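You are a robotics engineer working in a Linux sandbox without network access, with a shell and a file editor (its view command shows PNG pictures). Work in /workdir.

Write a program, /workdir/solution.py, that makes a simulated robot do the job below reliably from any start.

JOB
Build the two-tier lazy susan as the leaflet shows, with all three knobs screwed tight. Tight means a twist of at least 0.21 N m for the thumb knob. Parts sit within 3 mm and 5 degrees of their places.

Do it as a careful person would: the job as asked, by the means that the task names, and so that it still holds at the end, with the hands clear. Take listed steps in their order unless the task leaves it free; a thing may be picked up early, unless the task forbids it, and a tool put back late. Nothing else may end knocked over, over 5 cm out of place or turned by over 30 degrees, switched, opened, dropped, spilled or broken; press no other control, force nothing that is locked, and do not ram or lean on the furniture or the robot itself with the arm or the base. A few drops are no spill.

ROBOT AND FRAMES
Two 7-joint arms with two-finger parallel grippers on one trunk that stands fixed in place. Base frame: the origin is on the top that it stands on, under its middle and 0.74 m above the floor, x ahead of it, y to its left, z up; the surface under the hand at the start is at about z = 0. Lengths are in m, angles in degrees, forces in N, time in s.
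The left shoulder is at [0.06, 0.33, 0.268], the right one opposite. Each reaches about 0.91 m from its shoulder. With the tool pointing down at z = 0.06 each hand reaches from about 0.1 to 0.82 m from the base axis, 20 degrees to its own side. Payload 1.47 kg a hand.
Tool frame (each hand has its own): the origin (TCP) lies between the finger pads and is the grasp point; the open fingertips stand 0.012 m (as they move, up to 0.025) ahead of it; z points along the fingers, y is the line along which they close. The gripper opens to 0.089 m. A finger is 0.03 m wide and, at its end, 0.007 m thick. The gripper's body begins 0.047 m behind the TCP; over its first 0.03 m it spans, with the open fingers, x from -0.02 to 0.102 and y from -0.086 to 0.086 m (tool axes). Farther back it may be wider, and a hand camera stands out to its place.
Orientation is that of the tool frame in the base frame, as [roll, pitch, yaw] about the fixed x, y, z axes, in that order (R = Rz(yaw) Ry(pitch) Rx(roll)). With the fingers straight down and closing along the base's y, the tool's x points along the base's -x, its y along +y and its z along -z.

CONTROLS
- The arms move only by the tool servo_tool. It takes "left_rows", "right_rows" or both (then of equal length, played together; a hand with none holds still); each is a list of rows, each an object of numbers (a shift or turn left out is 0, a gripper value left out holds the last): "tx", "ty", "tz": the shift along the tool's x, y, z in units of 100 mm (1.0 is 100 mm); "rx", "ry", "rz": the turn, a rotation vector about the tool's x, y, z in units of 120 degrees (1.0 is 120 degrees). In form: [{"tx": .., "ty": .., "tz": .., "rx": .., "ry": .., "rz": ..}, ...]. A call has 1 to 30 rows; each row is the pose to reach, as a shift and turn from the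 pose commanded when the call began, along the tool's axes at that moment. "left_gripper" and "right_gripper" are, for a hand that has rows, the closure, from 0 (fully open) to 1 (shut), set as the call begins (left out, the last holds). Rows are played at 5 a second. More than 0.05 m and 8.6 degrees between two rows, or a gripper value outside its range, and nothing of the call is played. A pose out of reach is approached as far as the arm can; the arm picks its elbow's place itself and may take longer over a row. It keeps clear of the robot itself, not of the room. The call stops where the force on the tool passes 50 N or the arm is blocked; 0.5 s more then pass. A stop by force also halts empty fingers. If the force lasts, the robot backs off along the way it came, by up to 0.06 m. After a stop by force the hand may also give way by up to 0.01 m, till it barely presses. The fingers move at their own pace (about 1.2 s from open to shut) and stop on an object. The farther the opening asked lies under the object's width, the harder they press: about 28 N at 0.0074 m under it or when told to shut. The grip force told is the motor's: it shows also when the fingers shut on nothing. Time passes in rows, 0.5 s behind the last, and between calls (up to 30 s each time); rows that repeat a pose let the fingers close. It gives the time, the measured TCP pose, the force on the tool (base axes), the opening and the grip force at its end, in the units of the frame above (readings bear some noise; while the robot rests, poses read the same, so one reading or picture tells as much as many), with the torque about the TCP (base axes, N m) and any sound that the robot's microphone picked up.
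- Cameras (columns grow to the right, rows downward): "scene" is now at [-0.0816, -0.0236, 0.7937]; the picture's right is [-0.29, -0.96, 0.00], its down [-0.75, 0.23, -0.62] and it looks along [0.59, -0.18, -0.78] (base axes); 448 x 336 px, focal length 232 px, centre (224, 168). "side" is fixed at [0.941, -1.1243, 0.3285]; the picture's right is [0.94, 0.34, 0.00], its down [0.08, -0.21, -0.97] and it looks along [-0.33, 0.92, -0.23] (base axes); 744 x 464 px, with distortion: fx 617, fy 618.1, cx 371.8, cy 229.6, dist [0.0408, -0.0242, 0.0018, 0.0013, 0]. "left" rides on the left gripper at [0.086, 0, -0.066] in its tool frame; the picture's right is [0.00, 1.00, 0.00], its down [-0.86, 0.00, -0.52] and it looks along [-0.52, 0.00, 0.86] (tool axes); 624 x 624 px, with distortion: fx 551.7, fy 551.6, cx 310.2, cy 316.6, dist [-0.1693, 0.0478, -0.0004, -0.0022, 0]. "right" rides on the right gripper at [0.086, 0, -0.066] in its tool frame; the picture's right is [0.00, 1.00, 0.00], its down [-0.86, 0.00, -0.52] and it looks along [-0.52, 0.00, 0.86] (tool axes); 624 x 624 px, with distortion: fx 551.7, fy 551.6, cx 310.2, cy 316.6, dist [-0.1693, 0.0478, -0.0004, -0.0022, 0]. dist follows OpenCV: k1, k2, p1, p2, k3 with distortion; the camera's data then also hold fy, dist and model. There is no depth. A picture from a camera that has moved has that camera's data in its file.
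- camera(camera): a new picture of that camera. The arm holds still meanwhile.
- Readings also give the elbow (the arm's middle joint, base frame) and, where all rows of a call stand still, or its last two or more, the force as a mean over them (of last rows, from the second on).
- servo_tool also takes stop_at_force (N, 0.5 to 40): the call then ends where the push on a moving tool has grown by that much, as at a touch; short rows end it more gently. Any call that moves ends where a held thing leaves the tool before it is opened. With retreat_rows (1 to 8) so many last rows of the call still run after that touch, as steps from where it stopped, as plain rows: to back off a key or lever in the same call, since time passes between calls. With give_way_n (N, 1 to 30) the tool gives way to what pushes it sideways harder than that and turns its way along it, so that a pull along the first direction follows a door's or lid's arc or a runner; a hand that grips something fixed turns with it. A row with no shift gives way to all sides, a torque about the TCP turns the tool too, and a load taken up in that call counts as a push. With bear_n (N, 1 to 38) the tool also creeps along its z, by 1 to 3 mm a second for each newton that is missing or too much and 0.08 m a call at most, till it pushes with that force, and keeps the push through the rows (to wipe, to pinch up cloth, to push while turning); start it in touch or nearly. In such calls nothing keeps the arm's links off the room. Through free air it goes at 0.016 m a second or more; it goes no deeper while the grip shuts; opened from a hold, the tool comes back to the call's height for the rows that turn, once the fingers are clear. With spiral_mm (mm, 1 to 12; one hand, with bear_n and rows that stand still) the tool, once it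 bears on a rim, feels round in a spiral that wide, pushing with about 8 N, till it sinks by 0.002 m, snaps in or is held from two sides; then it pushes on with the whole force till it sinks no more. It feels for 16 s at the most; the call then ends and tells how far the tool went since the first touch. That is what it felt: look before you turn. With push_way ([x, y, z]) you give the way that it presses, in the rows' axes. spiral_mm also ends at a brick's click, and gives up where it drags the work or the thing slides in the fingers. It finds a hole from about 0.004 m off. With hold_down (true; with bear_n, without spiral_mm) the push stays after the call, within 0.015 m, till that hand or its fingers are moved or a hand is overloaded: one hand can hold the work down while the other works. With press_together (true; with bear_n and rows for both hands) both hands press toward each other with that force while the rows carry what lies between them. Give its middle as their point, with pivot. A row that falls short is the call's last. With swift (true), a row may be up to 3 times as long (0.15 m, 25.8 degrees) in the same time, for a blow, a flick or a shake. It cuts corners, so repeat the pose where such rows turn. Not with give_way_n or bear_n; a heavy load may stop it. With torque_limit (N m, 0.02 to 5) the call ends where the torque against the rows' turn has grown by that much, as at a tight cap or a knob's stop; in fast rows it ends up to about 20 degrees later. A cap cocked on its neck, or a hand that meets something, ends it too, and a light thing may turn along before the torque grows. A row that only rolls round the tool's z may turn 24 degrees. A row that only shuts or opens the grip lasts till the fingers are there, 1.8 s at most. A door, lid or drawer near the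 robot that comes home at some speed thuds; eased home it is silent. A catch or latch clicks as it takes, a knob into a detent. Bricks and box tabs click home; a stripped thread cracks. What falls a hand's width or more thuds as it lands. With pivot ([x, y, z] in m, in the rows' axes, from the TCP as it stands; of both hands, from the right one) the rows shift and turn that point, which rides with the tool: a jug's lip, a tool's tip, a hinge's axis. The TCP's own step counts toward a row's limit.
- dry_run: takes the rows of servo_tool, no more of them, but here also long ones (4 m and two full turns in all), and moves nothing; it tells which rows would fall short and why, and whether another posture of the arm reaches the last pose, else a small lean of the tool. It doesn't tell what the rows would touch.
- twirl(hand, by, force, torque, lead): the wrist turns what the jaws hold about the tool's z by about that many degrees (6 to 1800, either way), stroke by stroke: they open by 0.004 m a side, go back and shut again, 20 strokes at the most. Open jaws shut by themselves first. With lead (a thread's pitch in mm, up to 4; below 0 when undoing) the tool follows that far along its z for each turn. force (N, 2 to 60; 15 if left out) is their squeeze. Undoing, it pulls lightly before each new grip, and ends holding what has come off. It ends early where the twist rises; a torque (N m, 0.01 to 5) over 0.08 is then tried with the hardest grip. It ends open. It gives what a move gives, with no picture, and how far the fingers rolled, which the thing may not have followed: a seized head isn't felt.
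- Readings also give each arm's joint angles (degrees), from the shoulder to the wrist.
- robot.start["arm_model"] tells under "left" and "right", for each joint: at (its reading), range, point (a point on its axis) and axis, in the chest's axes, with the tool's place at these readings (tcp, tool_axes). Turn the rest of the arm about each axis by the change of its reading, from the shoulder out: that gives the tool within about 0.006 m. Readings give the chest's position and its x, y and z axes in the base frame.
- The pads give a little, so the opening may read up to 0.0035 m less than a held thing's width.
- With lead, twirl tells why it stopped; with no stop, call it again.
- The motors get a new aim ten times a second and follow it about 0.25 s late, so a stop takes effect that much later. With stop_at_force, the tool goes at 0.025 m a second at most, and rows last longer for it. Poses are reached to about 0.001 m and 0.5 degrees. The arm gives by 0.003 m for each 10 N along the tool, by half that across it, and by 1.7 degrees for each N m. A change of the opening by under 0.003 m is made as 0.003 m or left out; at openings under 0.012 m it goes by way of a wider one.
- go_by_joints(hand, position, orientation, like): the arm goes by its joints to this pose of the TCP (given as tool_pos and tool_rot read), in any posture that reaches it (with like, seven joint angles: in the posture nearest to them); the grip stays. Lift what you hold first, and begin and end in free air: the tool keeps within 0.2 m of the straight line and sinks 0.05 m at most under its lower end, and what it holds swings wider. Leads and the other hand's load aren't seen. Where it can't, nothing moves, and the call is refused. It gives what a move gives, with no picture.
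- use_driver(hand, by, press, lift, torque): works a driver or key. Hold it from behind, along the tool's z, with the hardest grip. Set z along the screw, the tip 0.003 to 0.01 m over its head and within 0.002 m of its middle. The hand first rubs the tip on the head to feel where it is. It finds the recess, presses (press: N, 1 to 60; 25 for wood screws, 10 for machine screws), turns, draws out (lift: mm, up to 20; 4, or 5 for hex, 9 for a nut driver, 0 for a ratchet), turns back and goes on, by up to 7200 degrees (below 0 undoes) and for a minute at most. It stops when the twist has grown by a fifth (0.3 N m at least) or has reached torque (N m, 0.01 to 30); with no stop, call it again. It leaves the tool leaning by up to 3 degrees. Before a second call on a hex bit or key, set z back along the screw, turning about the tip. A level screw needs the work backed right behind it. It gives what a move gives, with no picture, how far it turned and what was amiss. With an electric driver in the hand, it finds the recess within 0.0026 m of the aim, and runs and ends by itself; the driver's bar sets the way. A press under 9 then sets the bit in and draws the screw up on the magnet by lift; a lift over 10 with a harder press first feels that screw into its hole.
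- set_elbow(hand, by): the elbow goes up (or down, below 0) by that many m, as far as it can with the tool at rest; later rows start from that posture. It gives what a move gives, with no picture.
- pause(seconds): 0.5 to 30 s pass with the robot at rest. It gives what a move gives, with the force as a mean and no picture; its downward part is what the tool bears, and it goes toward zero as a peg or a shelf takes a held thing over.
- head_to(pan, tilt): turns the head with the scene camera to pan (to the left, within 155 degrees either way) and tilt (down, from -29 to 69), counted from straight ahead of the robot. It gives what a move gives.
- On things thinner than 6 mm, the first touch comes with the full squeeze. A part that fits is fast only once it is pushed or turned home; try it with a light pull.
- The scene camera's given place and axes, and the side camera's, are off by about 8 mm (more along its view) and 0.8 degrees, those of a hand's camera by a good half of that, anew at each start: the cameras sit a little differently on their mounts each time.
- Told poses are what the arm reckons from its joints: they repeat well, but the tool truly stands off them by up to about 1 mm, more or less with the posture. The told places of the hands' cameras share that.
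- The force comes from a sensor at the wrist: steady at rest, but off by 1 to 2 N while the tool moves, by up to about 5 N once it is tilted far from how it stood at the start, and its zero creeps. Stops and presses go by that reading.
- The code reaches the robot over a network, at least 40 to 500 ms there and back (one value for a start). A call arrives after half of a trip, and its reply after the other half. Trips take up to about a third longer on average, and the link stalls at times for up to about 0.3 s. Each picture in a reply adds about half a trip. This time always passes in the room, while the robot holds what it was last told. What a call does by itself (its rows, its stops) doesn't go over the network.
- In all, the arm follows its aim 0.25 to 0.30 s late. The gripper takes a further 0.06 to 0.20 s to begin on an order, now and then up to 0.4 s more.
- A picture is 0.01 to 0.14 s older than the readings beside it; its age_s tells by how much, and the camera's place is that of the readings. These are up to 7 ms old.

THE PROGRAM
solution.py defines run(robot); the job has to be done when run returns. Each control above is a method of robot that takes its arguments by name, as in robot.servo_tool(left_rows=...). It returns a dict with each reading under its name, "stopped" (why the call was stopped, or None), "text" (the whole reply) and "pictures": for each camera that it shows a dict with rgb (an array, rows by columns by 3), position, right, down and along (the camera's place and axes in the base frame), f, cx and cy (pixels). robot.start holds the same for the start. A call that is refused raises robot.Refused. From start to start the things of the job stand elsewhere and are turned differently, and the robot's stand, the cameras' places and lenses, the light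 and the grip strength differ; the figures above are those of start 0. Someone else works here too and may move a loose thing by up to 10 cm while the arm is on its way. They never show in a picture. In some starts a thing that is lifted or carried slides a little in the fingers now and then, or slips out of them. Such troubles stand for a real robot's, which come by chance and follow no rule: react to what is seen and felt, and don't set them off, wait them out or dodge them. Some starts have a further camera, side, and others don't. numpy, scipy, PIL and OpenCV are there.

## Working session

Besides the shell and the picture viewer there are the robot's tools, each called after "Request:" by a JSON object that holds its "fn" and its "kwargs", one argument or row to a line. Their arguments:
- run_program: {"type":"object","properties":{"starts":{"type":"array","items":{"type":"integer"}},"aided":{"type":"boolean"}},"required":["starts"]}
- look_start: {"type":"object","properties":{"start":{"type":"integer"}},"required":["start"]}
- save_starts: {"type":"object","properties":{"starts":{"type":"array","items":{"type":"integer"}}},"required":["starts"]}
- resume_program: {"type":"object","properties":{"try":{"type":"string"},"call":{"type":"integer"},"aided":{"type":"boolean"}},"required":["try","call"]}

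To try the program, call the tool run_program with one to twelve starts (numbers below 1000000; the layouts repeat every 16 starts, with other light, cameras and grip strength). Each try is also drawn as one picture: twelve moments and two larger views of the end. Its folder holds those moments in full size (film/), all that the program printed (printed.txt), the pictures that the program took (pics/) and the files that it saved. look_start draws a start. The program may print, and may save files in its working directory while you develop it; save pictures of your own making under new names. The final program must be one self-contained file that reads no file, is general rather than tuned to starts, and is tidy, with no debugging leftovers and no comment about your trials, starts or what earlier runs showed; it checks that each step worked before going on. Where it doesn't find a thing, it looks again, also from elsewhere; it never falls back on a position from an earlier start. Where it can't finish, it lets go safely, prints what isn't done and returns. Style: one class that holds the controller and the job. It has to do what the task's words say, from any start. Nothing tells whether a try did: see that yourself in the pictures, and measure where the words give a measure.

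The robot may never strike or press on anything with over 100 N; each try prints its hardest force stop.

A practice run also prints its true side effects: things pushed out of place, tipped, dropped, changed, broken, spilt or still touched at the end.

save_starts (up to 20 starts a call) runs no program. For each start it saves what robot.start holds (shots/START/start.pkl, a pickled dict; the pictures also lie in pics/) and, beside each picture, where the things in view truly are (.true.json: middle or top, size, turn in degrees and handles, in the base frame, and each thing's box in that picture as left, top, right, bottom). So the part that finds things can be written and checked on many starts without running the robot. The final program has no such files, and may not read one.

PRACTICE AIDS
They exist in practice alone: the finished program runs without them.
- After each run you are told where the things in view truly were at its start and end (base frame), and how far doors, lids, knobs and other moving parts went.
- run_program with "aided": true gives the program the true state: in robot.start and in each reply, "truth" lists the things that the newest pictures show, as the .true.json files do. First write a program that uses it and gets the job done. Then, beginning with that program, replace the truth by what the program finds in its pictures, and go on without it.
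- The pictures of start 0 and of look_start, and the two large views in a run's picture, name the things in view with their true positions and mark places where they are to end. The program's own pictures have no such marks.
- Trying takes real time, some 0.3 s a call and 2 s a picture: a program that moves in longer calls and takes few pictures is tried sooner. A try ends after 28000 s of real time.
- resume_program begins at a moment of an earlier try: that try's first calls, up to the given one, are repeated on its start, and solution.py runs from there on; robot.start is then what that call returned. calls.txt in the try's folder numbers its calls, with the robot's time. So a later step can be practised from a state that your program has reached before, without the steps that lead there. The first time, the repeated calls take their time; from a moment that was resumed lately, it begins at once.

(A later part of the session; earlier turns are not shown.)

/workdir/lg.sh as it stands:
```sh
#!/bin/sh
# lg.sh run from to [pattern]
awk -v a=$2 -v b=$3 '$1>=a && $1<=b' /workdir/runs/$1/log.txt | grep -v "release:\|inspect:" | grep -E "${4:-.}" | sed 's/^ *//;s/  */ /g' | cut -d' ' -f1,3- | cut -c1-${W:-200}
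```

Request:
{"fn": "run_program", "kwargs": {
  "starts": [77,84,85,86,87,88,89,90,91,92,93,94],
  "aided": true
}}

```text
start 77: the program ran to its end; ended at 1532 s after 719 calls; force stops 0; side effects: none; picture: runs/023_start77/film.png
truly, at the start (base frame, m): lazy susan base middle [0.493, -0.019, 0.021], turned -60.0 degrees; ball ring middle [0.61, 0.175, 0.014], turned 90.0 degrees; lower tier middle [0.419, -0.388, 0.021], turned -62.0 degrees; square post middle [0.63, -0.21, 0.066], turned 90.0 degrees; square post middle [0.635, -0.275, 0.066], turned 90.0 degrees; square post middle [0.635, -0.34, 0.066], turned 90.0 degrees; upper tier middle [0.482, 0.303, 0.017], turned 55.0 degrees; thumb knob middle [0.662, 0.292, 0.024], turned -128.0 degrees; thumb knob middle [0.717, 0.391, 0.015], turned -167.0 degrees; thumb knob middle [0.495, 0.148, 0.024], turned -90.0 degrees; small yellow t-shirt middle [0.302, 0.561, 0.032], its own corners (two of the hem, then the upper outer ends) [[0.381, 0.565, 0.001], [0.309, 0.557, 0.001], [0.253, 0.659, 0.001], [0.357, 0.484, 0.001]], the middle of its top edge [0.218, 0.584, 0.005], 21% lying open; lazy susan leaflet middle [0.223, -0.002, 0.133], turned 87.0 degrees; lower tier board middle [0.525, -0.32, 0.011], turned 90.0 degrees
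truly, at the end (base frame, m): lazy susan base middle [0.493, -0.019, 0.021], turned -60.0 degrees; ball ring middle [0.492, -0.019, 0.017], turned 74.0 degrees; lower tier middle [0.493, -0.019, 0.034], turned -46.0 degrees; square post middle [0.429, 0.0, 0.083], turned 161.0 degrees; square post middle [0.509, -0.083, 0.083], turned 101.0 degrees; square post middle [0.54, 0.027, 0.083], turned 131.0 degrees; upper tier middle [0.494, -0.019, 0.134], turned 74.0 degrees; thumb knob middle [0.54, 0.027, 0.145], turned -164.0 degrees; thumb knob middle [0.509, -0.083, 0.145], turned 180.0 degrees; thumb knob middle [0.429, 0.0, 0.145], turned 158.0 degrees; lower tier board middle [0.525, -0.32, 0.011], turned 90.0 degrees; small yellow t-shirt middle [0.302, 0.561, 0.032], its own corners (two of the hem, then the upper outer ends) [[0.381, 0.565, 0.001], [0.309, 0.557, 0.001], [0.253, 0.659, 0.001], [0.357, 0.484, 0.001]], the middle of its top edge [0.218, 0.584, 0.005], 21% lying open; upper tier board middle [0.525, 0.26, 0.005], turned 90.0 degrees
258 Setback: the knob isn't where it was
365 Setback: a move was cut short: stopped in row 15 (left hand): the held thing left the tool; the commanded pose is now the measured one
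431 Setback: a move was cut short: stopped in row 8 (left hand): the held thing left the tool; the commanded pose is now the measured one
719 The lazy susan is built.

start 84: the program ran to its end; ended at 1315 s after 566 calls; force stops 0; side effects: none; picture: runs/023_start84/film.png
truly, at the start (base frame, m): lazy susan base middle [0.552, -0.053, 0.021], turned -68.0 degrees; ball ring middle [0.624, 0.19, 0.014], turned 94.0 degrees; lower tier middle [0.517, -0.391, 0.021], turned -169.0 degrees; square post middle [0.624, -0.22, 0.066], turned 97.0 degrees; square post middle [0.636, -0.284, 0.066], turned 97.0 degrees; square post middle [0.643, -0.349, 0.066], turned 97.0 degrees; upper tier middle [0.487, 0.309, 0.017], turned 59.0 degrees; thumb knob middle [0.645, 0.312, 0.024], turned -86.0 degrees; thumb knob middle [0.636, 0.376, 0.024], turned -86.0 degrees; thumb knob middle [0.621, 0.083, 0.015], turned 171.0 degrees; lazy susan leaflet middle [0.225, -0.054, 0.133], turned 94.0 degrees; lower tier board middle [0.532, -0.341, 0.011], turned 97.0 degrees; upper tier board middle [0.533, 0.269, 0.005], turned 94.0 degrees
truly, at the end (base frame, m): lazy susan base middle [0.552, -0.053, 0.021], turned -68.0 degrees; ball ring middle [0.551, -0.053, 0.017], turned 64.0 degrees; lower tier middle [0.552, -0.053, 0.034], turned -165.0 degrees; square post middle [0.598, -0.007, 0.083], turned 133.0 degrees; square post middle [0.57, -0.117, 0.083], turned 103.0 degrees; square post middle [0.488, -0.037, 0.084], turned 163.0 degrees; upper tier middle [0.553, -0.054, 0.134], turned 76.0 degrees; thumb knob middle [0.598, -0.007, 0.145], turned -136.0 degrees; thumb knob middle [0.488, -0.037, 0.146], turned -147.0 degrees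; thumb knob middle [0.57, -0.117, 0.145], turned 156.0 degrees; lower tier board middle [0.532, -0.341, 0.011], turned 97.0 degrees; small yellow t-shirt middle [0.302, 0.561, 0.032], its own corners (two of the hem, then the upper outer ends) [[0.381, 0.565, 0.001], [0.309, 0.557, 0.001], [0.253, 0.659, 0.001], [0.357, 0.484, 0.001]], the middle of its top edge [0.218, 0.584, 0.005], 21% lying open; upper tier board middle [0.533, 0.269, 0.005], turned 94.0 degrees
145 Setback: the post slipped out of the fingers
566 The lazy susan is built.

start 85: the program ran to its end; ended at 1160 s after 527 calls; force stops 0; side effects: none; picture: runs/023_start85/film.png
truly, at the start (base frame, m): lazy susan base middle [0.624, -0.041, 0.021], turned -81.0 degrees; ball ring middle [0.647, 0.14, 0.014], turned 93.0 degrees; lower tier middle [0.545, -0.404, 0.021], turned -157.0 degrees; square post middle [0.694, -0.216, 0.066], turned 92.0 degrees; square post middle [0.701, -0.28, 0.066], turned 92.0 degrees; square post middle [0.703, -0.345, 0.066], turned 92.0 degrees; upper tier middle [0.512, 0.26, 0.017], turned 58.0 degrees; thumb knob middle [0.689, 0.275, 0.024], turned 166.0 degrees; thumb knob middle [0.689, 0.335, 0.024], turned 120.0 degrees; thumb knob middle [0.477, 0.096, 0.024], turned -92.0 degrees; lazy susan leaflet middle [0.258, -0.118, 0.133], turned 90.0 degrees; lower tier board middle [0.593, -0.329, 0.011], turned 92.0 degrees; upper tier board middle [0.557, 0.22, 0.005], turned 93.0 degrees; small yellow t-shirt middle [0.352, 0.511, 0.032], its own corners (two of the hem, then the upper outer ends) [[0.431, 0.515, 0.001], [0.359, 0.507, 0.001], [0.303, 0.609, 0.001], [0.407, 0.434, 0.001]], the middle of its top edge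 [0.268, 0.534, 0.005], 21% lying open
truly, at the end (base frame, m): lazy susan base middle [0.624, -0.041, 0.021], turned -81.0 degrees; ball ring middle [0.624, -0.042, 0.017], turned 63.0 degrees; lower tier middle [0.624, -0.042, 0.034], turned -107.0 degrees; square post middle [0.688, -0.06, 0.083], turned 71.0 degrees; square post middle [0.576, -0.087, 0.083], turned 131.0 degrees; square post middle [0.609, 0.022, 0.083], turned 101.0 degrees; upper tier middle [0.625, -0.043, 0.134], turned 13.0 degrees; thumb knob middle [0.688, -0.061, 0.145], turned 143.0 degrees; thumb knob middle [0.576, -0.088, 0.145], turned 51.0 degrees; thumb knob middle [0.609, 0.022, 0.145], turned -129.0 degrees; small yellow t-shirt middle [0.352, 0.511, 0.032], its own corners (two of the hem, then the upper outer ends) [[0.431, 0.515, 0.001], [0.359, 0.507, 0.001], [0.303, 0.609, 0.001], [0.407, 0.434, 0.001]], the middle of its top edge [0.268, 0.534, 0.005], 21% lying open; lower tier board middle [0.592, -0.329, 0.011], turned 92.0 degrees; upper tier board middle [0.557, 0.22, 0.005], turned 93.0 degrees
truly, parts that move: small pizza box left front ear turns from 90 (shut) to 0 (open) degrees: -0 at the start, -0 to -0 on the way, -0 at the end
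527 The lazy susan is built.

start 86: the program ran to its end; ended at 1247 s after 548 calls; force stops 0; side effects: none; picture: runs/023_start86/film.png
truly, at the start (base frame, m): lazy susan base middle [0.567, 0.082, 0.021], turned -76.0 degrees; ball ring middle [0.624, 0.285, 0.014], turned 90.0 degrees; lower tier middle [0.516, -0.234, 0.021], turned 109.0 degrees; square post middle [0.667, -0.108, 0.066], turned 89.0 degrees; square post middle [0.67, -0.173, 0.066], turned 89.0 degrees; square post middle [0.668, -0.238, 0.066], turned 89.0 degrees; upper tier middle [0.495, 0.413, 0.017], turned 55.0 degrees; thumb knob middle [0.653, 0.405, 0.024], turned -90.0 degrees; thumb knob middle [0.679, 0.471, 0.024], turned 1.0 degrees; thumb knob middle [0.424, 0.246, 0.024], turned -172.0 degrees; lazy susan leaflet middle [0.216, -0.003, 0.133], turned 72.0 degrees; lower tier board middle [0.559, -0.215, 0.011], turned 89.0 degrees; upper tier board middle [0.538, 0.37, 0.005], turned 90.0 degrees
truly, at the end (base frame, m): lazy susan base middle [0.567, 0.082, 0.021], turned -76.0 degrees; ball ring middle [0.567, 0.082, 0.017], turned 75.0 degrees; lower tier middle [0.566, 0.082, 0.034], turned 133.0 degrees; square post middle [0.629, 0.063, 0.083], turned 161.0 degrees; square post middle [0.551, 0.146, 0.083], turned 101.0 degrees; square post middle [0.518, 0.036, 0.083], turned 131.0 degrees; upper tier middle [0.567, 0.082, 0.134], turned 14.0 degrees; thumb knob middle [0.629, 0.062, 0.145], turned -144.0 degrees; thumb knob middle [0.518, 0.036, 0.145], turned -67.0 degrees; thumb knob middle [0.551, 0.146, 0.145], turned 137.0 degrees; upper tier board middle [0.538, 0.37, 0.005], turned 90.0 degrees; small yellow t-shirt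 middle [0.302, 0.661, 0.032], its own corners (two of the hem, then the upper outer ends) [[0.381, 0.665, 0.001], [0.309, 0.657, 0.001], [0.253, 0.759, 0.001], [0.357, 0.584, 0.001]], the middle of its top edge [0.218, 0.684, 0.005], 21% lying open; lower tier board middle [0.559, -0.215, 0.011], turned 89.0 degrees
548 The lazy susan is built.

start 87: the program ran to its end; ended at 1273 s after 618 calls; force stops 0; side effects: none; picture: runs/023_start87/film.png
truly, at the start (base frame, m): lazy susan base middle [0.415, -0.045, 0.021], turned 101.0 degrees; ball ring middle [0.566, 0.172, 0.014], turned 89.0 degrees; lower tier middle [0.382, -0.356, 0.021], turned -93.0 degrees; square post middle [0.584, -0.203, 0.066], turned 91.0 degrees; square post middle [0.59, -0.268, 0.066], turned 91.0 degrees; square post middle [0.591, -0.333, 0.066], turned 91.0 degrees; upper tier middle [0.441, 0.303, 0.017], turned 54.0 degrees; thumb knob middle [0.599, 0.292, 0.024], turned -91.0 degrees; thumb knob middle [0.667, 0.363, 0.015], turned -107.0 degrees; thumb knob middle [0.537, 0.071, 0.015], turned -145.0 degrees; upper tier board middle [0.483, 0.259, 0.005], turned 89.0 degrees; lazy susan leaflet middle [0.182, -0.003, 0.133], turned 96.0 degrees
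truly, at the end (base frame, m): lazy susan base middle [0.415, -0.045, 0.021], turned 101.0 degrees; ball ring middle [0.415, -0.045, 0.017], turned 56.0 degrees; lower tier middle [0.415, -0.045, 0.034], turned -46.0 degrees; square post middle [0.351, -0.027, 0.083], turned 162.0 degrees; square post middle [0.462, 0.001, 0.083], turned 132.0 degrees; square post middle [0.431, -0.109, 0.083], turned 102.0 degrees; upper tier middle [0.415, -0.044, 0.134], turned -45.0 degrees; thumb knob middle [0.431, -0.109, 0.145], turned -156.0 degrees; thumb knob middle [0.351, -0.027, 0.145], turned 104.0 degrees; thumb knob middle [0.462, 0.001, 0.145], turned 107.0 degrees; lower tier board middle [0.481, -0.315, 0.011], turned 91.0 degrees; upper tier board middle [0.483, 0.259, 0.005], turned 89.0 degrees; small yellow t-shirt middle [0.252, 0.561, 0.032], its own corners (two of the hem, then the upper outer ends) [[0.331, 0.565, 0.001], [0.259, 0.557, 0.001], [0.203, 0.659, 0.001], [0.307, 0.484, 0.001]], the middle of its top edge [0.168, 0.584, 0.005], 21% lying open
618 The lazy susan is built.

start 88: the program ran to its end; ended at 1364 s after 571 calls; force stops 0; side effects: none; picture: runs/023_start88/film.png
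truly, at the start (base frame, m): lazy susan base middle [0.434, 0.021, 0.021], turned 60.0 degrees; ball ring middle [0.56, 0.225, 0.014], turned 90.0 degrees; lower tier middle [0.338, -0.34, 0.021], turned -45.0 degrees; square post middle [0.576, -0.17, 0.066], turned 88.0 degrees; square post middle [0.579, -0.236, 0.066], turned 88.0 degrees; square post middle [0.577, -0.3, 0.066], turned 88.0 degrees; upper tier middle [0.432, 0.353, 0.017], turned 55.0 degrees; thumb knob middle [0.605, 0.317, 0.024], turned -149.0 degrees; thumb knob middle [0.613, 0.449, 0.024], turned -25.0 degrees; thumb knob middle [0.391, 0.188, 0.024], turned -10.0 degrees; upper tier board middle [0.475, 0.31, 0.005], turned 90.0 degrees; lazy susan leaflet middle [0.205, 0.02, 0.133], turned 90.0 degrees; lower tier board middle [0.467, -0.277, 0.011], turned 88.0 degrees
truly, at the end (base frame, m): lazy susan base middle [0.433, 0.021, 0.021], turned 60.0 degrees; ball ring middle [0.433, 0.021, 0.017], turned 46.0 degrees; lower tier middle [0.434, 0.021, 0.034], turned 44.0 degrees; square post middle [0.416, -0.042, 0.083], turned 161.0 degrees; square post middle [0.498, 0.037, 0.083], turned 102.0 degrees; square post middle [0.388, 0.069, 0.083], turned 132.0 degrees; upper tier middle [0.435, 0.021, 0.134], turned 44.0 degrees; thumb knob middle [0.416, -0.043, 0.145], turned 148.0 degrees; thumb knob middle [0.388, 0.069, 0.145], turned -107.0 degrees; thumb knob middle [0.498, 0.037, 0.145], turned -60.0 degrees; upper tier board middle [0.475, 0.31, 0.005], turned 90.0 degrees; lower tier board middle [0.467, -0.277, 0.011], turned 88.0 degrees; small yellow t-shirt middle [0.252, 0.611, 0.032], its own corners (two of the hem, then the upper outer ends) [[0.331, 0.615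, 0.001], [0.259, 0.607, 0.001], [0.203, 0.709, 0.001], [0.307, 0.534, 0.001]], the middle of its top edge [0.168, 0.634, 0.005], 21% lying open
84 Setback: a move was cut short: stopped in row 7 (left hand): the held thing left the tool; the commanded pose is now the measured one
571 The lazy susan is built.

start 89: the program ran to its end; ended at 1289 s after 653 calls; force stops 0; side effects: none; picture: runs/023_start89/film.png
truly, at the start (base frame, m): lazy susan base middle [0.539, -0.042, 0.021], turned -75.0 degrees; ball ring middle [0.627, 0.193, 0.014], turned 101.0 degrees; lower tier middle [0.501, -0.367, 0.021], turned 119.0 degrees; square post middle [0.625, -0.215, 0.066], turned 99.0 degrees; square post middle [0.64, -0.278, 0.066], turned 99.0 degrees; square post middle [0.651, -0.343, 0.066], turned 99.0 degrees; upper tier middle [0.477, 0.294, 0.017], turned 66.0 degrees; thumb knob middle [0.633, 0.316, 0.024], turned -79.0 degrees; thumb knob middle [0.679, 0.38, 0.015], turned 66.0 degrees; thumb knob middle [0.519, 0.144, 0.024], turned -79.0 degrees; upper tier board middle [0.527, 0.26, 0.005], turned 101.0 degrees; lazy susan leaflet middle [0.21, -0.05, 0.133], turned 92.0 degrees
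truly, at the end (base frame, m): lazy susan base middle [0.539, -0.042, 0.021], turned -75.0 degrees; ball ring middle [0.539, -0.043, 0.017], turned 55.0 degrees; lower tier middle [0.539, -0.042, 0.034], turned 163.0 degrees; square post middle [0.603, -0.027, 0.083], turned 102.0 degrees; square post middle [0.494, 0.006, 0.084], turned 131.0 degrees; square post middle [0.52, -0.106, 0.083], turned 71.0 degrees; upper tier middle [0.54, -0.043, 0.134], turned 44.0 degrees; thumb knob middle [0.52, -0.106, 0.145], turned -148.0 degrees; thumb knob middle [0.495, 0.006, 0.145], turned 16.0 degrees; thumb knob middle [0.604, -0.027, 0.145], turned -115.0 degrees; lower tier board middle [0.539, -0.341, 0.011], turned 99.0 degrees; small yellow t-shirt middle [0.302, 0.561, 0.032], its own corners (two of the hem, then the upper outer ends) [[0.381, 0.565, 0.001], [0.309, 0.557, 0.001], [0.253, 0.659, 0.001], [0.357, 0.484, 0.001]], the middle of its top edge [0.218, 0.584, 0.005], 21% lying open; upper tier board middle [0.527, 0.26, 0.005], turned 101.0 degrees
254 Setback: the knob isn't where it was
653 The lazy susan is built.

start 90: the program ran to its end; ended at 1258 s after 575 calls; force stops 0; side effects: none; picture: runs/023_start90/film.png
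truly, at the start (base frame, m): lazy susan base middle [0.497, -0.088, 0.021], turned 178.0 degrees; ball ring middle [0.61, 0.075, 0.014], turned 90.0 degrees; lower tier middle [0.42, -0.476, 0.021], turned 75.0 degrees; square post middle [0.649, -0.323, 0.066], turned 86.0 degrees; square post middle [0.65, -0.388, 0.066], turned 86.0 degrees; square post middle [0.646, -0.453, 0.066], turned 86.0 degrees; upper tier middle [0.415, 0.207, 0.017], turned -2.0 degrees; thumb knob middle [0.64, 0.195, 0.024], turned -90.0 degrees; thumb knob middle [0.635, 0.26, 0.024], turned -90.0 degrees; thumb knob middle [0.613, -0.077, 0.015], turned -38.0 degrees; lower tier board middle [0.537, -0.426, 0.011], turned 86.0 degrees; lazy susan leaflet middle [0.254, -0.132, 0.133], turned 91.0 degrees; upper tier board middle [0.525, 0.16, 0.005], turned 90.0 degrees
truly, at the end (base frame, m): lazy susan base middle [0.497, -0.088, 0.021], turned 178.0 degrees; ball ring middle [0.498, -0.089, 0.017], turned 61.0 degrees; lower tier middle [0.497, -0.088, 0.034], turned 150.0 degrees; square post middle [0.564, -0.089, 0.083], turned 87.0 degrees; square post middle [0.465, -0.031, 0.083], turned 117.0 degrees; square post middle [0.464, -0.145, 0.083], turned 147.0 degrees; upper tier middle [0.498, -0.09, 0.134], turned 30.0 degrees; thumb knob middle [0.465, -0.031, 0.145], turned -143.0 degrees; thumb knob middle [0.464, -0.146, 0.145], turned -156.0 degrees; thumb knob middle [0.564, -0.089, 0.145], turned 19.0 degrees; lower tier board middle [0.537, -0.426, 0.011], turned 86.0 degrees; small yellow t-shirt middle [0.302, 0.461, 0.032], its own corners (two of the hem, then the upper outer ends) [[0.381, 0.465, 0.001], [0.309, 0.457, 0.001], [0.253, 0.559, 0.001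], [0.357, 0.384, 0.001]], the middle of its top edge [0.218, 0.484, 0.005], 21% lying open
575 The lazy susan is built.

start 91: the program ran to its end; ended at 1381 s after 669 calls; force stops 0; side effects: none; picture: runs/023_start91/film.png
truly, at the start (base frame, m): lazy susan base middle [0.565, -0.089, 0.021], turned 94.0 degrees; ball ring middle [0.653, 0.073, 0.014], turned 89.0 degrees; lower tier middle [0.59, -0.439, 0.021], turned 3.0 degrees; square post middle [0.712, -0.288, 0.066], turned 91.0 degrees; square post middle [0.718, -0.353, 0.066], turned 91.0 degrees; square post middle [0.719, -0.418, 0.066], turned 91.0 degrees; upper tier middle [0.472, 0.238, 0.017], turned -103.0 degrees; thumb knob middle [0.685, 0.193, 0.024], turned -91.0 degrees; thumb knob middle [0.633, 0.285, 0.024], turned -74.0 degrees; thumb knob middle [0.538, 0.047, 0.024], turned -91.0 degrees; lazy susan leaflet middle [0.261, -0.198, 0.133], turned 101.0 degrees; upper tier board middle [0.569, 0.159, 0.005], turned 89.0 degrees; lower tier board middle [0.608, -0.4, 0.011], turned 91.0 degrees; small yellow t-shirt middle [0.352, 0.461, 0.032], its own corners (two of the hem, then the upper outer ends) [[0.431, 0.465, 0.001], [0.359, 0.457, 0.001], [0.303, 0.559, 0.001], [0.407, 0.384, 0.001]], the middle of its top edge [0.268, 0.484, 0.005], 21% lying open
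truly, at the end (base frame, m): lazy susan base middle [0.565, -0.089, 0.021], turned 94.0 degrees; ball ring middle [0.565, -0.088, 0.017], turned 104.0 degrees; lower tier middle [0.565, -0.089, 0.034], turned -1.0 degrees; square post middle [0.566, -0.023, 0.083], turned 86.0 degrees; square post middle [0.507, -0.121, 0.083], turned 116.0 degrees; square post middle [0.621, -0.123, 0.083], turned 147.0 degrees; upper tier middle [0.565, -0.09, 0.134], turned -122.0 degrees; thumb knob middle [0.507, -0.121, 0.145], turned -149.0 degrees; thumb knob middle [0.621, -0.123, 0.145], turned -49.0 degrees; thumb knob middle [0.566, -0.023, 0.145], turned -140.0 degrees; lower tier board middle [0.608, -0.4, 0.011], turned 91.0 degrees; small yellow t-shirt middle [0.352, 0.461, 0.032], its own corners (two of the hem, then the upper outer ends) [[0.431, 0.465, 0.001], [0.359, 0.457, 0.001], [0.303, 0.559, 0.001], [0.407, 0.384, 0.001]], the middle of its top edge [0.268, 0.484, 0.005], 21% lying open
74 Setback: the ring isn't where it was
162 Setback: a move was cut short: stopped in row 16 (right hand): the held thing left the tool; the commanded pose is now the measured one
231 Setback: the post isn't where it was
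669 The lazy susan is built.

start 92: the program ran to its end; ended at 1186 s after 561 calls; force stops 0; side effects: none; picture: runs/023_start92/film.png
truly, at the start (base frame, m): lazy susan base middle [0.469, 0.034, 0.021], turned 105.0 degrees; ball ring middle [0.606, 0.219, 0.014], turned 78.0 degrees; lower tier middle [0.437, -0.306, 0.021], turned -175.0 degrees; square post middle [0.589, -0.145, 0.066], turned 87.0 degrees; square post middle [0.591, -0.21, 0.066], turned 87.0 degrees; square post middle [0.588, -0.275, 0.066], turned 87.0 degrees; upper tier middle [0.418, 0.403, 0.017], turned -88.0 degrees; thumb knob middle [0.59, 0.345, 0.024], turned -90.0 degrees; thumb knob middle [0.559, 0.411, 0.024], turned -126.0 degrees; thumb knob middle [0.418, 0.176, 0.024], turned 125.0 degrees; upper tier board middle [0.475, 0.31, 0.005], turned 90.0 degrees; lower tier board middle [0.479, -0.25, 0.011], turned 87.0 degrees; lazy susan leaflet middle [0.188, 0.046, 0.133], turned 97.0 degrees
truly, at the end (base frame, m): lazy susan base middle [0.469, 0.034, 0.021], turned 105.0 degrees; ball ring middle [0.469, 0.034, 0.017], turned 47.0 degrees; lower tier middle [0.469, 0.033, 0.034], turned -107.0 degrees; square post middle [0.532, 0.014, 0.083], turned 161.0 degrees; square post middle [0.455, 0.097, 0.083], turned 101.0 degrees; square post middle [0.421, -0.012, 0.083], turned 130.0 degrees; upper tier middle [0.469, 0.033, 0.134], turned -107.0 degrees; thumb knob middle [0.421, -0.012, 0.145], turned -156.0 degrees; thumb knob middle [0.455, 0.097, 0.145], turned 169.0 degrees; thumb knob middle [0.532, 0.014, 0.145], turned 16.0 degrees; upper tier board middle [0.475, 0.31, 0.005], turned 90.0 degrees; lower tier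 board middle [0.479, -0.251, 0.011], turned 87.0 degrees; small yellow t-shirt middle [0.252, 0.611, 0.032], its own corners (two of the hem, then the upper outer ends) [[0.331, 0.615, 0.001], [0.259, 0.607, 0.001], [0.203, 0.709, 0.001], [0.307, 0.534, 0.001]], the middle of its top edge [0.168, 0.634, 0.005], 21% lying open
truly, parts that move: small pizza box left front ear turns from 90 (shut) to 0 (open) degrees: -0 at the start, -0 to -0 on the way, -0 at the end
561 The lazy susan is built.

start 93: the program ran to its end; ended at 1235 s after 596 calls; force stops 0; side effects: none; picture: runs/023_start93/film.png
truly, at the start (base frame, m): lazy susan base middle [0.493, -0.019, 0.021], turned -60.0 degrees; ball ring middle [0.61, 0.175, 0.014], turned 90.0 degrees; lower tier middle [0.419, -0.388, 0.021], turned -62.0 degrees; square post middle [0.63, -0.21, 0.066], turned 90.0 degrees; square post middle [0.635, -0.275, 0.066], turned 90.0 degrees; square post middle [0.635, -0.34, 0.066], turned 90.0 degrees; upper tier middle [0.482, 0.303, 0.017], turned 55.0 degrees; thumb knob middle [0.662, 0.292, 0.024], turned -128.0 degrees; thumb knob middle [0.717, 0.391, 0.015], turned -167.0 degrees; thumb knob middle [0.495, 0.148, 0.024], turned -90.0 degrees; upper tier board middle [0.525, 0.26, 0.005], turned 90.0 degrees; lazy susan leaflet middle [0.223, -0.002, 0.133], turned 87.0 degrees; lower tier board middle [0.525, -0.32, 0.011], turned 90.0 degrees
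truly, at the end (base frame, m): lazy susan base middle [0.493, -0.019, 0.021], turned -60.0 degrees; ball ring middle [0.493, -0.019, 0.017], turned 60.0 degrees; lower tier middle [0.493, -0.019, 0.034], turned -63.0 degrees; square post middle [0.49, -0.085, 0.083], turned 85.0 degrees; square post middle [0.437, 0.017, 0.083], turned 145.0 degrees; square post middle [0.552, 0.012, 0.083], turned 115.0 degrees; upper tier middle [0.494, -0.018, 0.134], turned 58.0 degrees; thumb knob middle [0.49, -0.085, 0.145], turned 169.0 degrees; thumb knob middle [0.437, 0.017, 0.145], turned -5.0 degrees; thumb knob middle [0.552, 0.012, 0.145], turned 173.0 degrees; lower tier board middle [0.525, -0.32, 0.011], turned 90.0 degrees; small yellow t-shirt middle [0.302, 0.561, 0.032], its own corners (two of the hem, then the upper outer ends) [[0.381, 0.565, 0.001], [0.309, 0.557, 0.001], [0.253, 0.659, 0.001], [0.357, 0.484, 0.001]], the middle of its top edge [0.218, 0.584, 0.005], 21% lying open; upper tier board middle [0.525, 0.26, 0.005], turned 90.0 degrees
596 The lazy susan is built.

start 94: the program ran to its end; ended at 1225 s after 531 calls; force stops 0; side effects: none; picture: runs/023_start94/film.png
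truly, at the start (base frame, m): lazy susan base middle [0.547, -0.056, 0.021], turned -97.0 degrees; ball ring middle [0.66, 0.175, 0.014], turned 90.0 degrees; lower tier middle [0.518, -0.391, 0.021], turned -138.0 degrees; square post middle [0.68, -0.21, 0.066], turned 90.0 degrees; square post middle [0.685, -0.275, 0.066], turned 90.0 degrees; square post middle [0.685, -0.34, 0.066], turned 90.0 degrees; upper tier middle [0.532, 0.303, 0.017], turned 55.0 degrees; thumb knob middle [0.69, 0.295, 0.024], turned -90.0 degrees; thumb knob middle [0.717, 0.358, 0.024], turned -169.0 degrees; thumb knob middle [0.545, 0.148, 0.024], turned -90.0 degrees; lazy susan leaflet middle [0.261, -0.065, 0.133], turned 91.0 degrees; upper tier board middle [0.575, 0.26, 0.005], turned 90.0 degrees; lower tier board middle [0.575, -0.32, 0.011], turned 90.0 degrees
truly, at the end (base frame, m): lazy susan base middle [0.547, -0.056, 0.021], turned -97.0 degrees; ball ring middle [0.546, -0.056, 0.017], turned 60.0 degrees; lower tier middle [0.547, -0.056, 0.034], turned -107.0 degrees; square post middle [0.61, -0.076, 0.083], turned 71.0 degrees; square post middle [0.533, 0.008, 0.083], turned 100.0 degrees; square post middle [0.499, -0.101, 0.083], turned 130.0 degrees; upper tier middle [0.547, -0.058, 0.134], turned 13.0 degrees; thumb knob middle [0.533, 0.008, 0.145], turned -140.0 degrees; thumb knob middle [0.499, -0.102, 0.145], turned 123.0 degrees; thumb knob middle [0.61, -0.076, 0.145], turned -127.0 degrees; small yellow t-shirt middle [0.352, 0.561, 0.032], its own corners (two of the hem, then the upper outer ends) [[0.431, 0.565, 0.001], [0.359, 0.557, 0.001], [0.303, 0.659, 0.001], [0.407, 0.484, 0.001]], the middle of its top edge [0.268, 0.584,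 0.005], 21% lying open; lower tier board middle [0.575, -0.32, 0.011], turned 90.0 degrees; upper tier board middle [0.575, 0.26, 0.005], turned 90.0 degrees
531 The lazy susan is built.
```

```bash
cd /workdir; cat t25.py; python3 t25.py '023*' | awk '{m=0; for(i=6;i<=NF;i++) if($i>m)m=$i; if(m>12) printf "%s:%s(%s) ", $1, m, $3}'; echo; for d in runs/023_*; do echo -n "${d#runs/023_start}:$(grep -c 'lower_load.*False' $d/log.txt) "; done; echo; grep -h EXTRA runs/023*/log.txt | cut -c1-200 | head; W=200 ./lg.sh 023_start91 185 262 'PRINT|pick|regrip|take_stock|put_down|refit \[v[0-9]*\] ' | cut -c1-210
```

```text
# twist readings of each final tightening
import re,sys,glob,ast,numpy as np
for f in sorted(glob.glob('/workdir/runs/%s/moves.txt'%sys.argv[1])):
    L=list(open(f));out=[];cur=[]
    for i,l in enumerate(L):
        M=ast.literal_eval(re.search(r' M (\[.*?\])',l).group(1))[2];gap=float(re.search(r'gap (\S+)',l)[1]);gf=float(re.search(r'gf (\S+)',l)[1])
        if ' n1  pos' in l and .024<gap<.032:
            if not cur: rest=ast.literal_eval(re.search(r' M (\[.*?\])',L[i-2]).group(1))[2];g=gf
            cur.append(M-rest)
        elif cur:
            if len(cur)>4:
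                k=int(np.argmax(cur));print(f.split('/')[-2][9:],l.split()[3],'gf%.0f rest%.2f/%.2f'%(g,rest,M),len(cur),*['%d'%round(c*100) for c in cur[max(0,k-9):k+7]])
            cur=[]
77:30(gf23) 77:32(gf22) 77:31(gf23) 84:32(gf26) 84:32(gf26) 84:30(gf26) 85:30(gf28) 85:31(gf28) 85:30(gf28) 86:32(gf28) 86:29(gf28) 86:33(gf28) 87:31(gf28) 87:33(gf28) 87:32(gf28) 88:29(gf28) 88:30(gf27) 88:30(gf28) 89:29(gf21) 89:31(gf20) 89:30(gf20) 89:28(gf21) 90:31(gf28) 90:35(gf28) 90:30(gf28) 91:32(gf27) 91:32(gf27) 91:34(gf27) 92:30(gf27) 92:29(gf28) 92:30(gf28) 93:28(gf28) 93:33(gf28) 93:33(gf28) 94:32(gf28) 94:31(gf28) 94:32(gf28) 
77:0 84:0 85:0 86:1 87:0 88:0 89:1 90:0 91:1 92:0 93:0 94:0 
188 take_stock [v167 v169 v171 v173 v175 v180 v182 v184 v186 v188] => None axis (564.2 -88.1 0.7 y0.0 t0.0) {ring:[] lower tier:[(571.2 -188.2 18.4 y-30.0 t5.0)] post:[(568.2 -87.6 15.0 y0.4 t0.0)] up
197 pick: Plan[10.7 left lower tier at (571.2 -188.2 18.4 y-30.0 t5.0) tool (477.5 -190.8 49.2 y-90.1 t175.0) -> (564.1 -89.0 20.2 y-30.0 t0.0) tool (470.6 -89.1 51.7 y-90.0 t180.0)]
200 refit [v200] lower tier (571.2 -188.2 18.4 y-30.0 t5.0) => (571.6 -190.1 17.7 y-30.1 t5.0) T<572.0 -191.0 9.0 y0.0 t5> 
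200 refit [v200] lower tier (571.6 -190.1 17.7 y-30.1 t5.0) => (571.6 -190.1 17.7 y-30.1 t5.0) T<572.0 -191.0 9.0 y0.0 t5> 
202 refit [v202] lower tier (571.6 -189.9 17.9 y-30.1 t4.8) => (571.7 -189.4 17.4 y-30.1 t5.1) T<572.0 -191.0 9.0 y0.0 t5> 
228 pick: Plan[0.2 left post at (568.2 -87.6 15.0 y0.4 t0.0) tool (568.2 -87.6 110.9 y0.4 t180.0) -> (506.7 -122.2 24.2 y-59.8 t0.0) tool (506.7 -122.2 120.2 y-59.8 t180.0)]
231 refit [v231] post (568.2 -87.6 15.0 y0.4 t0.0) => None T<712.0 -288.0 9.0 y91.0 t0> 
231 PRINT Setback: the post isn't where it was
257 take_stock [v236 v238 v240 v242 v244 v249 v251 v253 v255 v257] => None axis (563.8 -87.7 -1.8 y-29.8 t0.0) {ring:[] lower tier:[] post:[(717.1 -351.1 10.7 y-1.9 t0.0) (717.2 -416.2 10.8 y0.3 t0.0)
262 pick: Plan[0.0 right post at (717.1 -351.1 10.7 y-1.9 t0.0) tool (717.1 -351.1 106.6 y-1.9 t180.0) -> (506.8 -121.6 27.1 y30.4 t0.0) tool (506.8 -121.6 123.0 y30.4 t180.0)]
```

```bash
cd /workdir && wc -l p1.py p2.py && grep -n "def find_loose_posts" -A45 p2.py
```

```text
  620 p1.py
 1157 p2.py
 1777 total
575:    def find_loose_posts(self, views):
576-        """As many posts as are lacking, clear ones before faint ones."""
577-        standing, posts = list(standing_posts(views, WORK_AREA)), []
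578-        for candidates, least in ((standing, 0.44), (fallen_posts(views, WORK_AREA), 0.53),
579-                                  (standing, 0.36), (fallen_posts(views, WORK_AREA), 0.46)):
580-            if len(posts) < self.lacking("post"):
581-                posts += [pose for pose in self.off_seats("post", find_posts(views, candidates, least))
582-                          if all(apart(pose, other) > 0.01 for other in posts)]
583-        return posts[:self.lacking("post")]
584-
585-    def find_carousel(self, views):
586-        """Follows a shift of the assembly, unless it is hidden under an upper tier that lies askew on the posts."""
587-        deck = self.top_deck()
588-        region = (*self.axis[:2, 3], 0.1, 0.1)
589-        if deck == "lower tier" and not self.loose["upper tier"]:
590-            perched = find_disc(views, MODELS["upper tier"], region, 0.136)
591-            if perched is not None:
592-                self.loose["upper tier"] = [perched]
593-                return
594-        pose = find_disc(views, round_solids(MODELS[deck]), region, SEATS[deck][0][2, 3])
595-        if pose is not None:
596-            self.axis = shift(*(pose - self.axis)[:2, 3]) @ self.axis
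597-
598-    def top_deck(self):
599-        return "upper tier" if self.built["upper tier"] else "lower tier"
600-
601-    def survey(self):
602-        views = []
603-        for hand in sorted(SIDES, key=lambda hand: hand != self.hand):
604-            self.use(hand)
605-            views += self.scan()
606-        self.take_stock(views)
607-
608-    def rise(self, kind, pose):
609-        """How far a part stands above the height of its seat."""
610-        return (pose - self.axis @ SEATS[kind][0])[2, 3]
611-
612-    def off_seats(self, kind, poses):
613-        """Those of the poses that are nowhere near a seat, however the carousel is turned."""
614-        return [pose for pose in poses if abs(apart(pose, self.axis) - SEATS[kind][0][0, 3]) > 0.01
615-                or abs(self.rise(kind, pose)) > 0.025 or tilt_of(pose) > 20]
616-
617-    def is_seated(self, kind, pose):
618-        return tilt_of(pose) < 3 and self.rise(kind, pose) < 0.0035 + THREAD_TRAVEL * (kind == "knob")
619-
620-    def inspect(self, kind):
```

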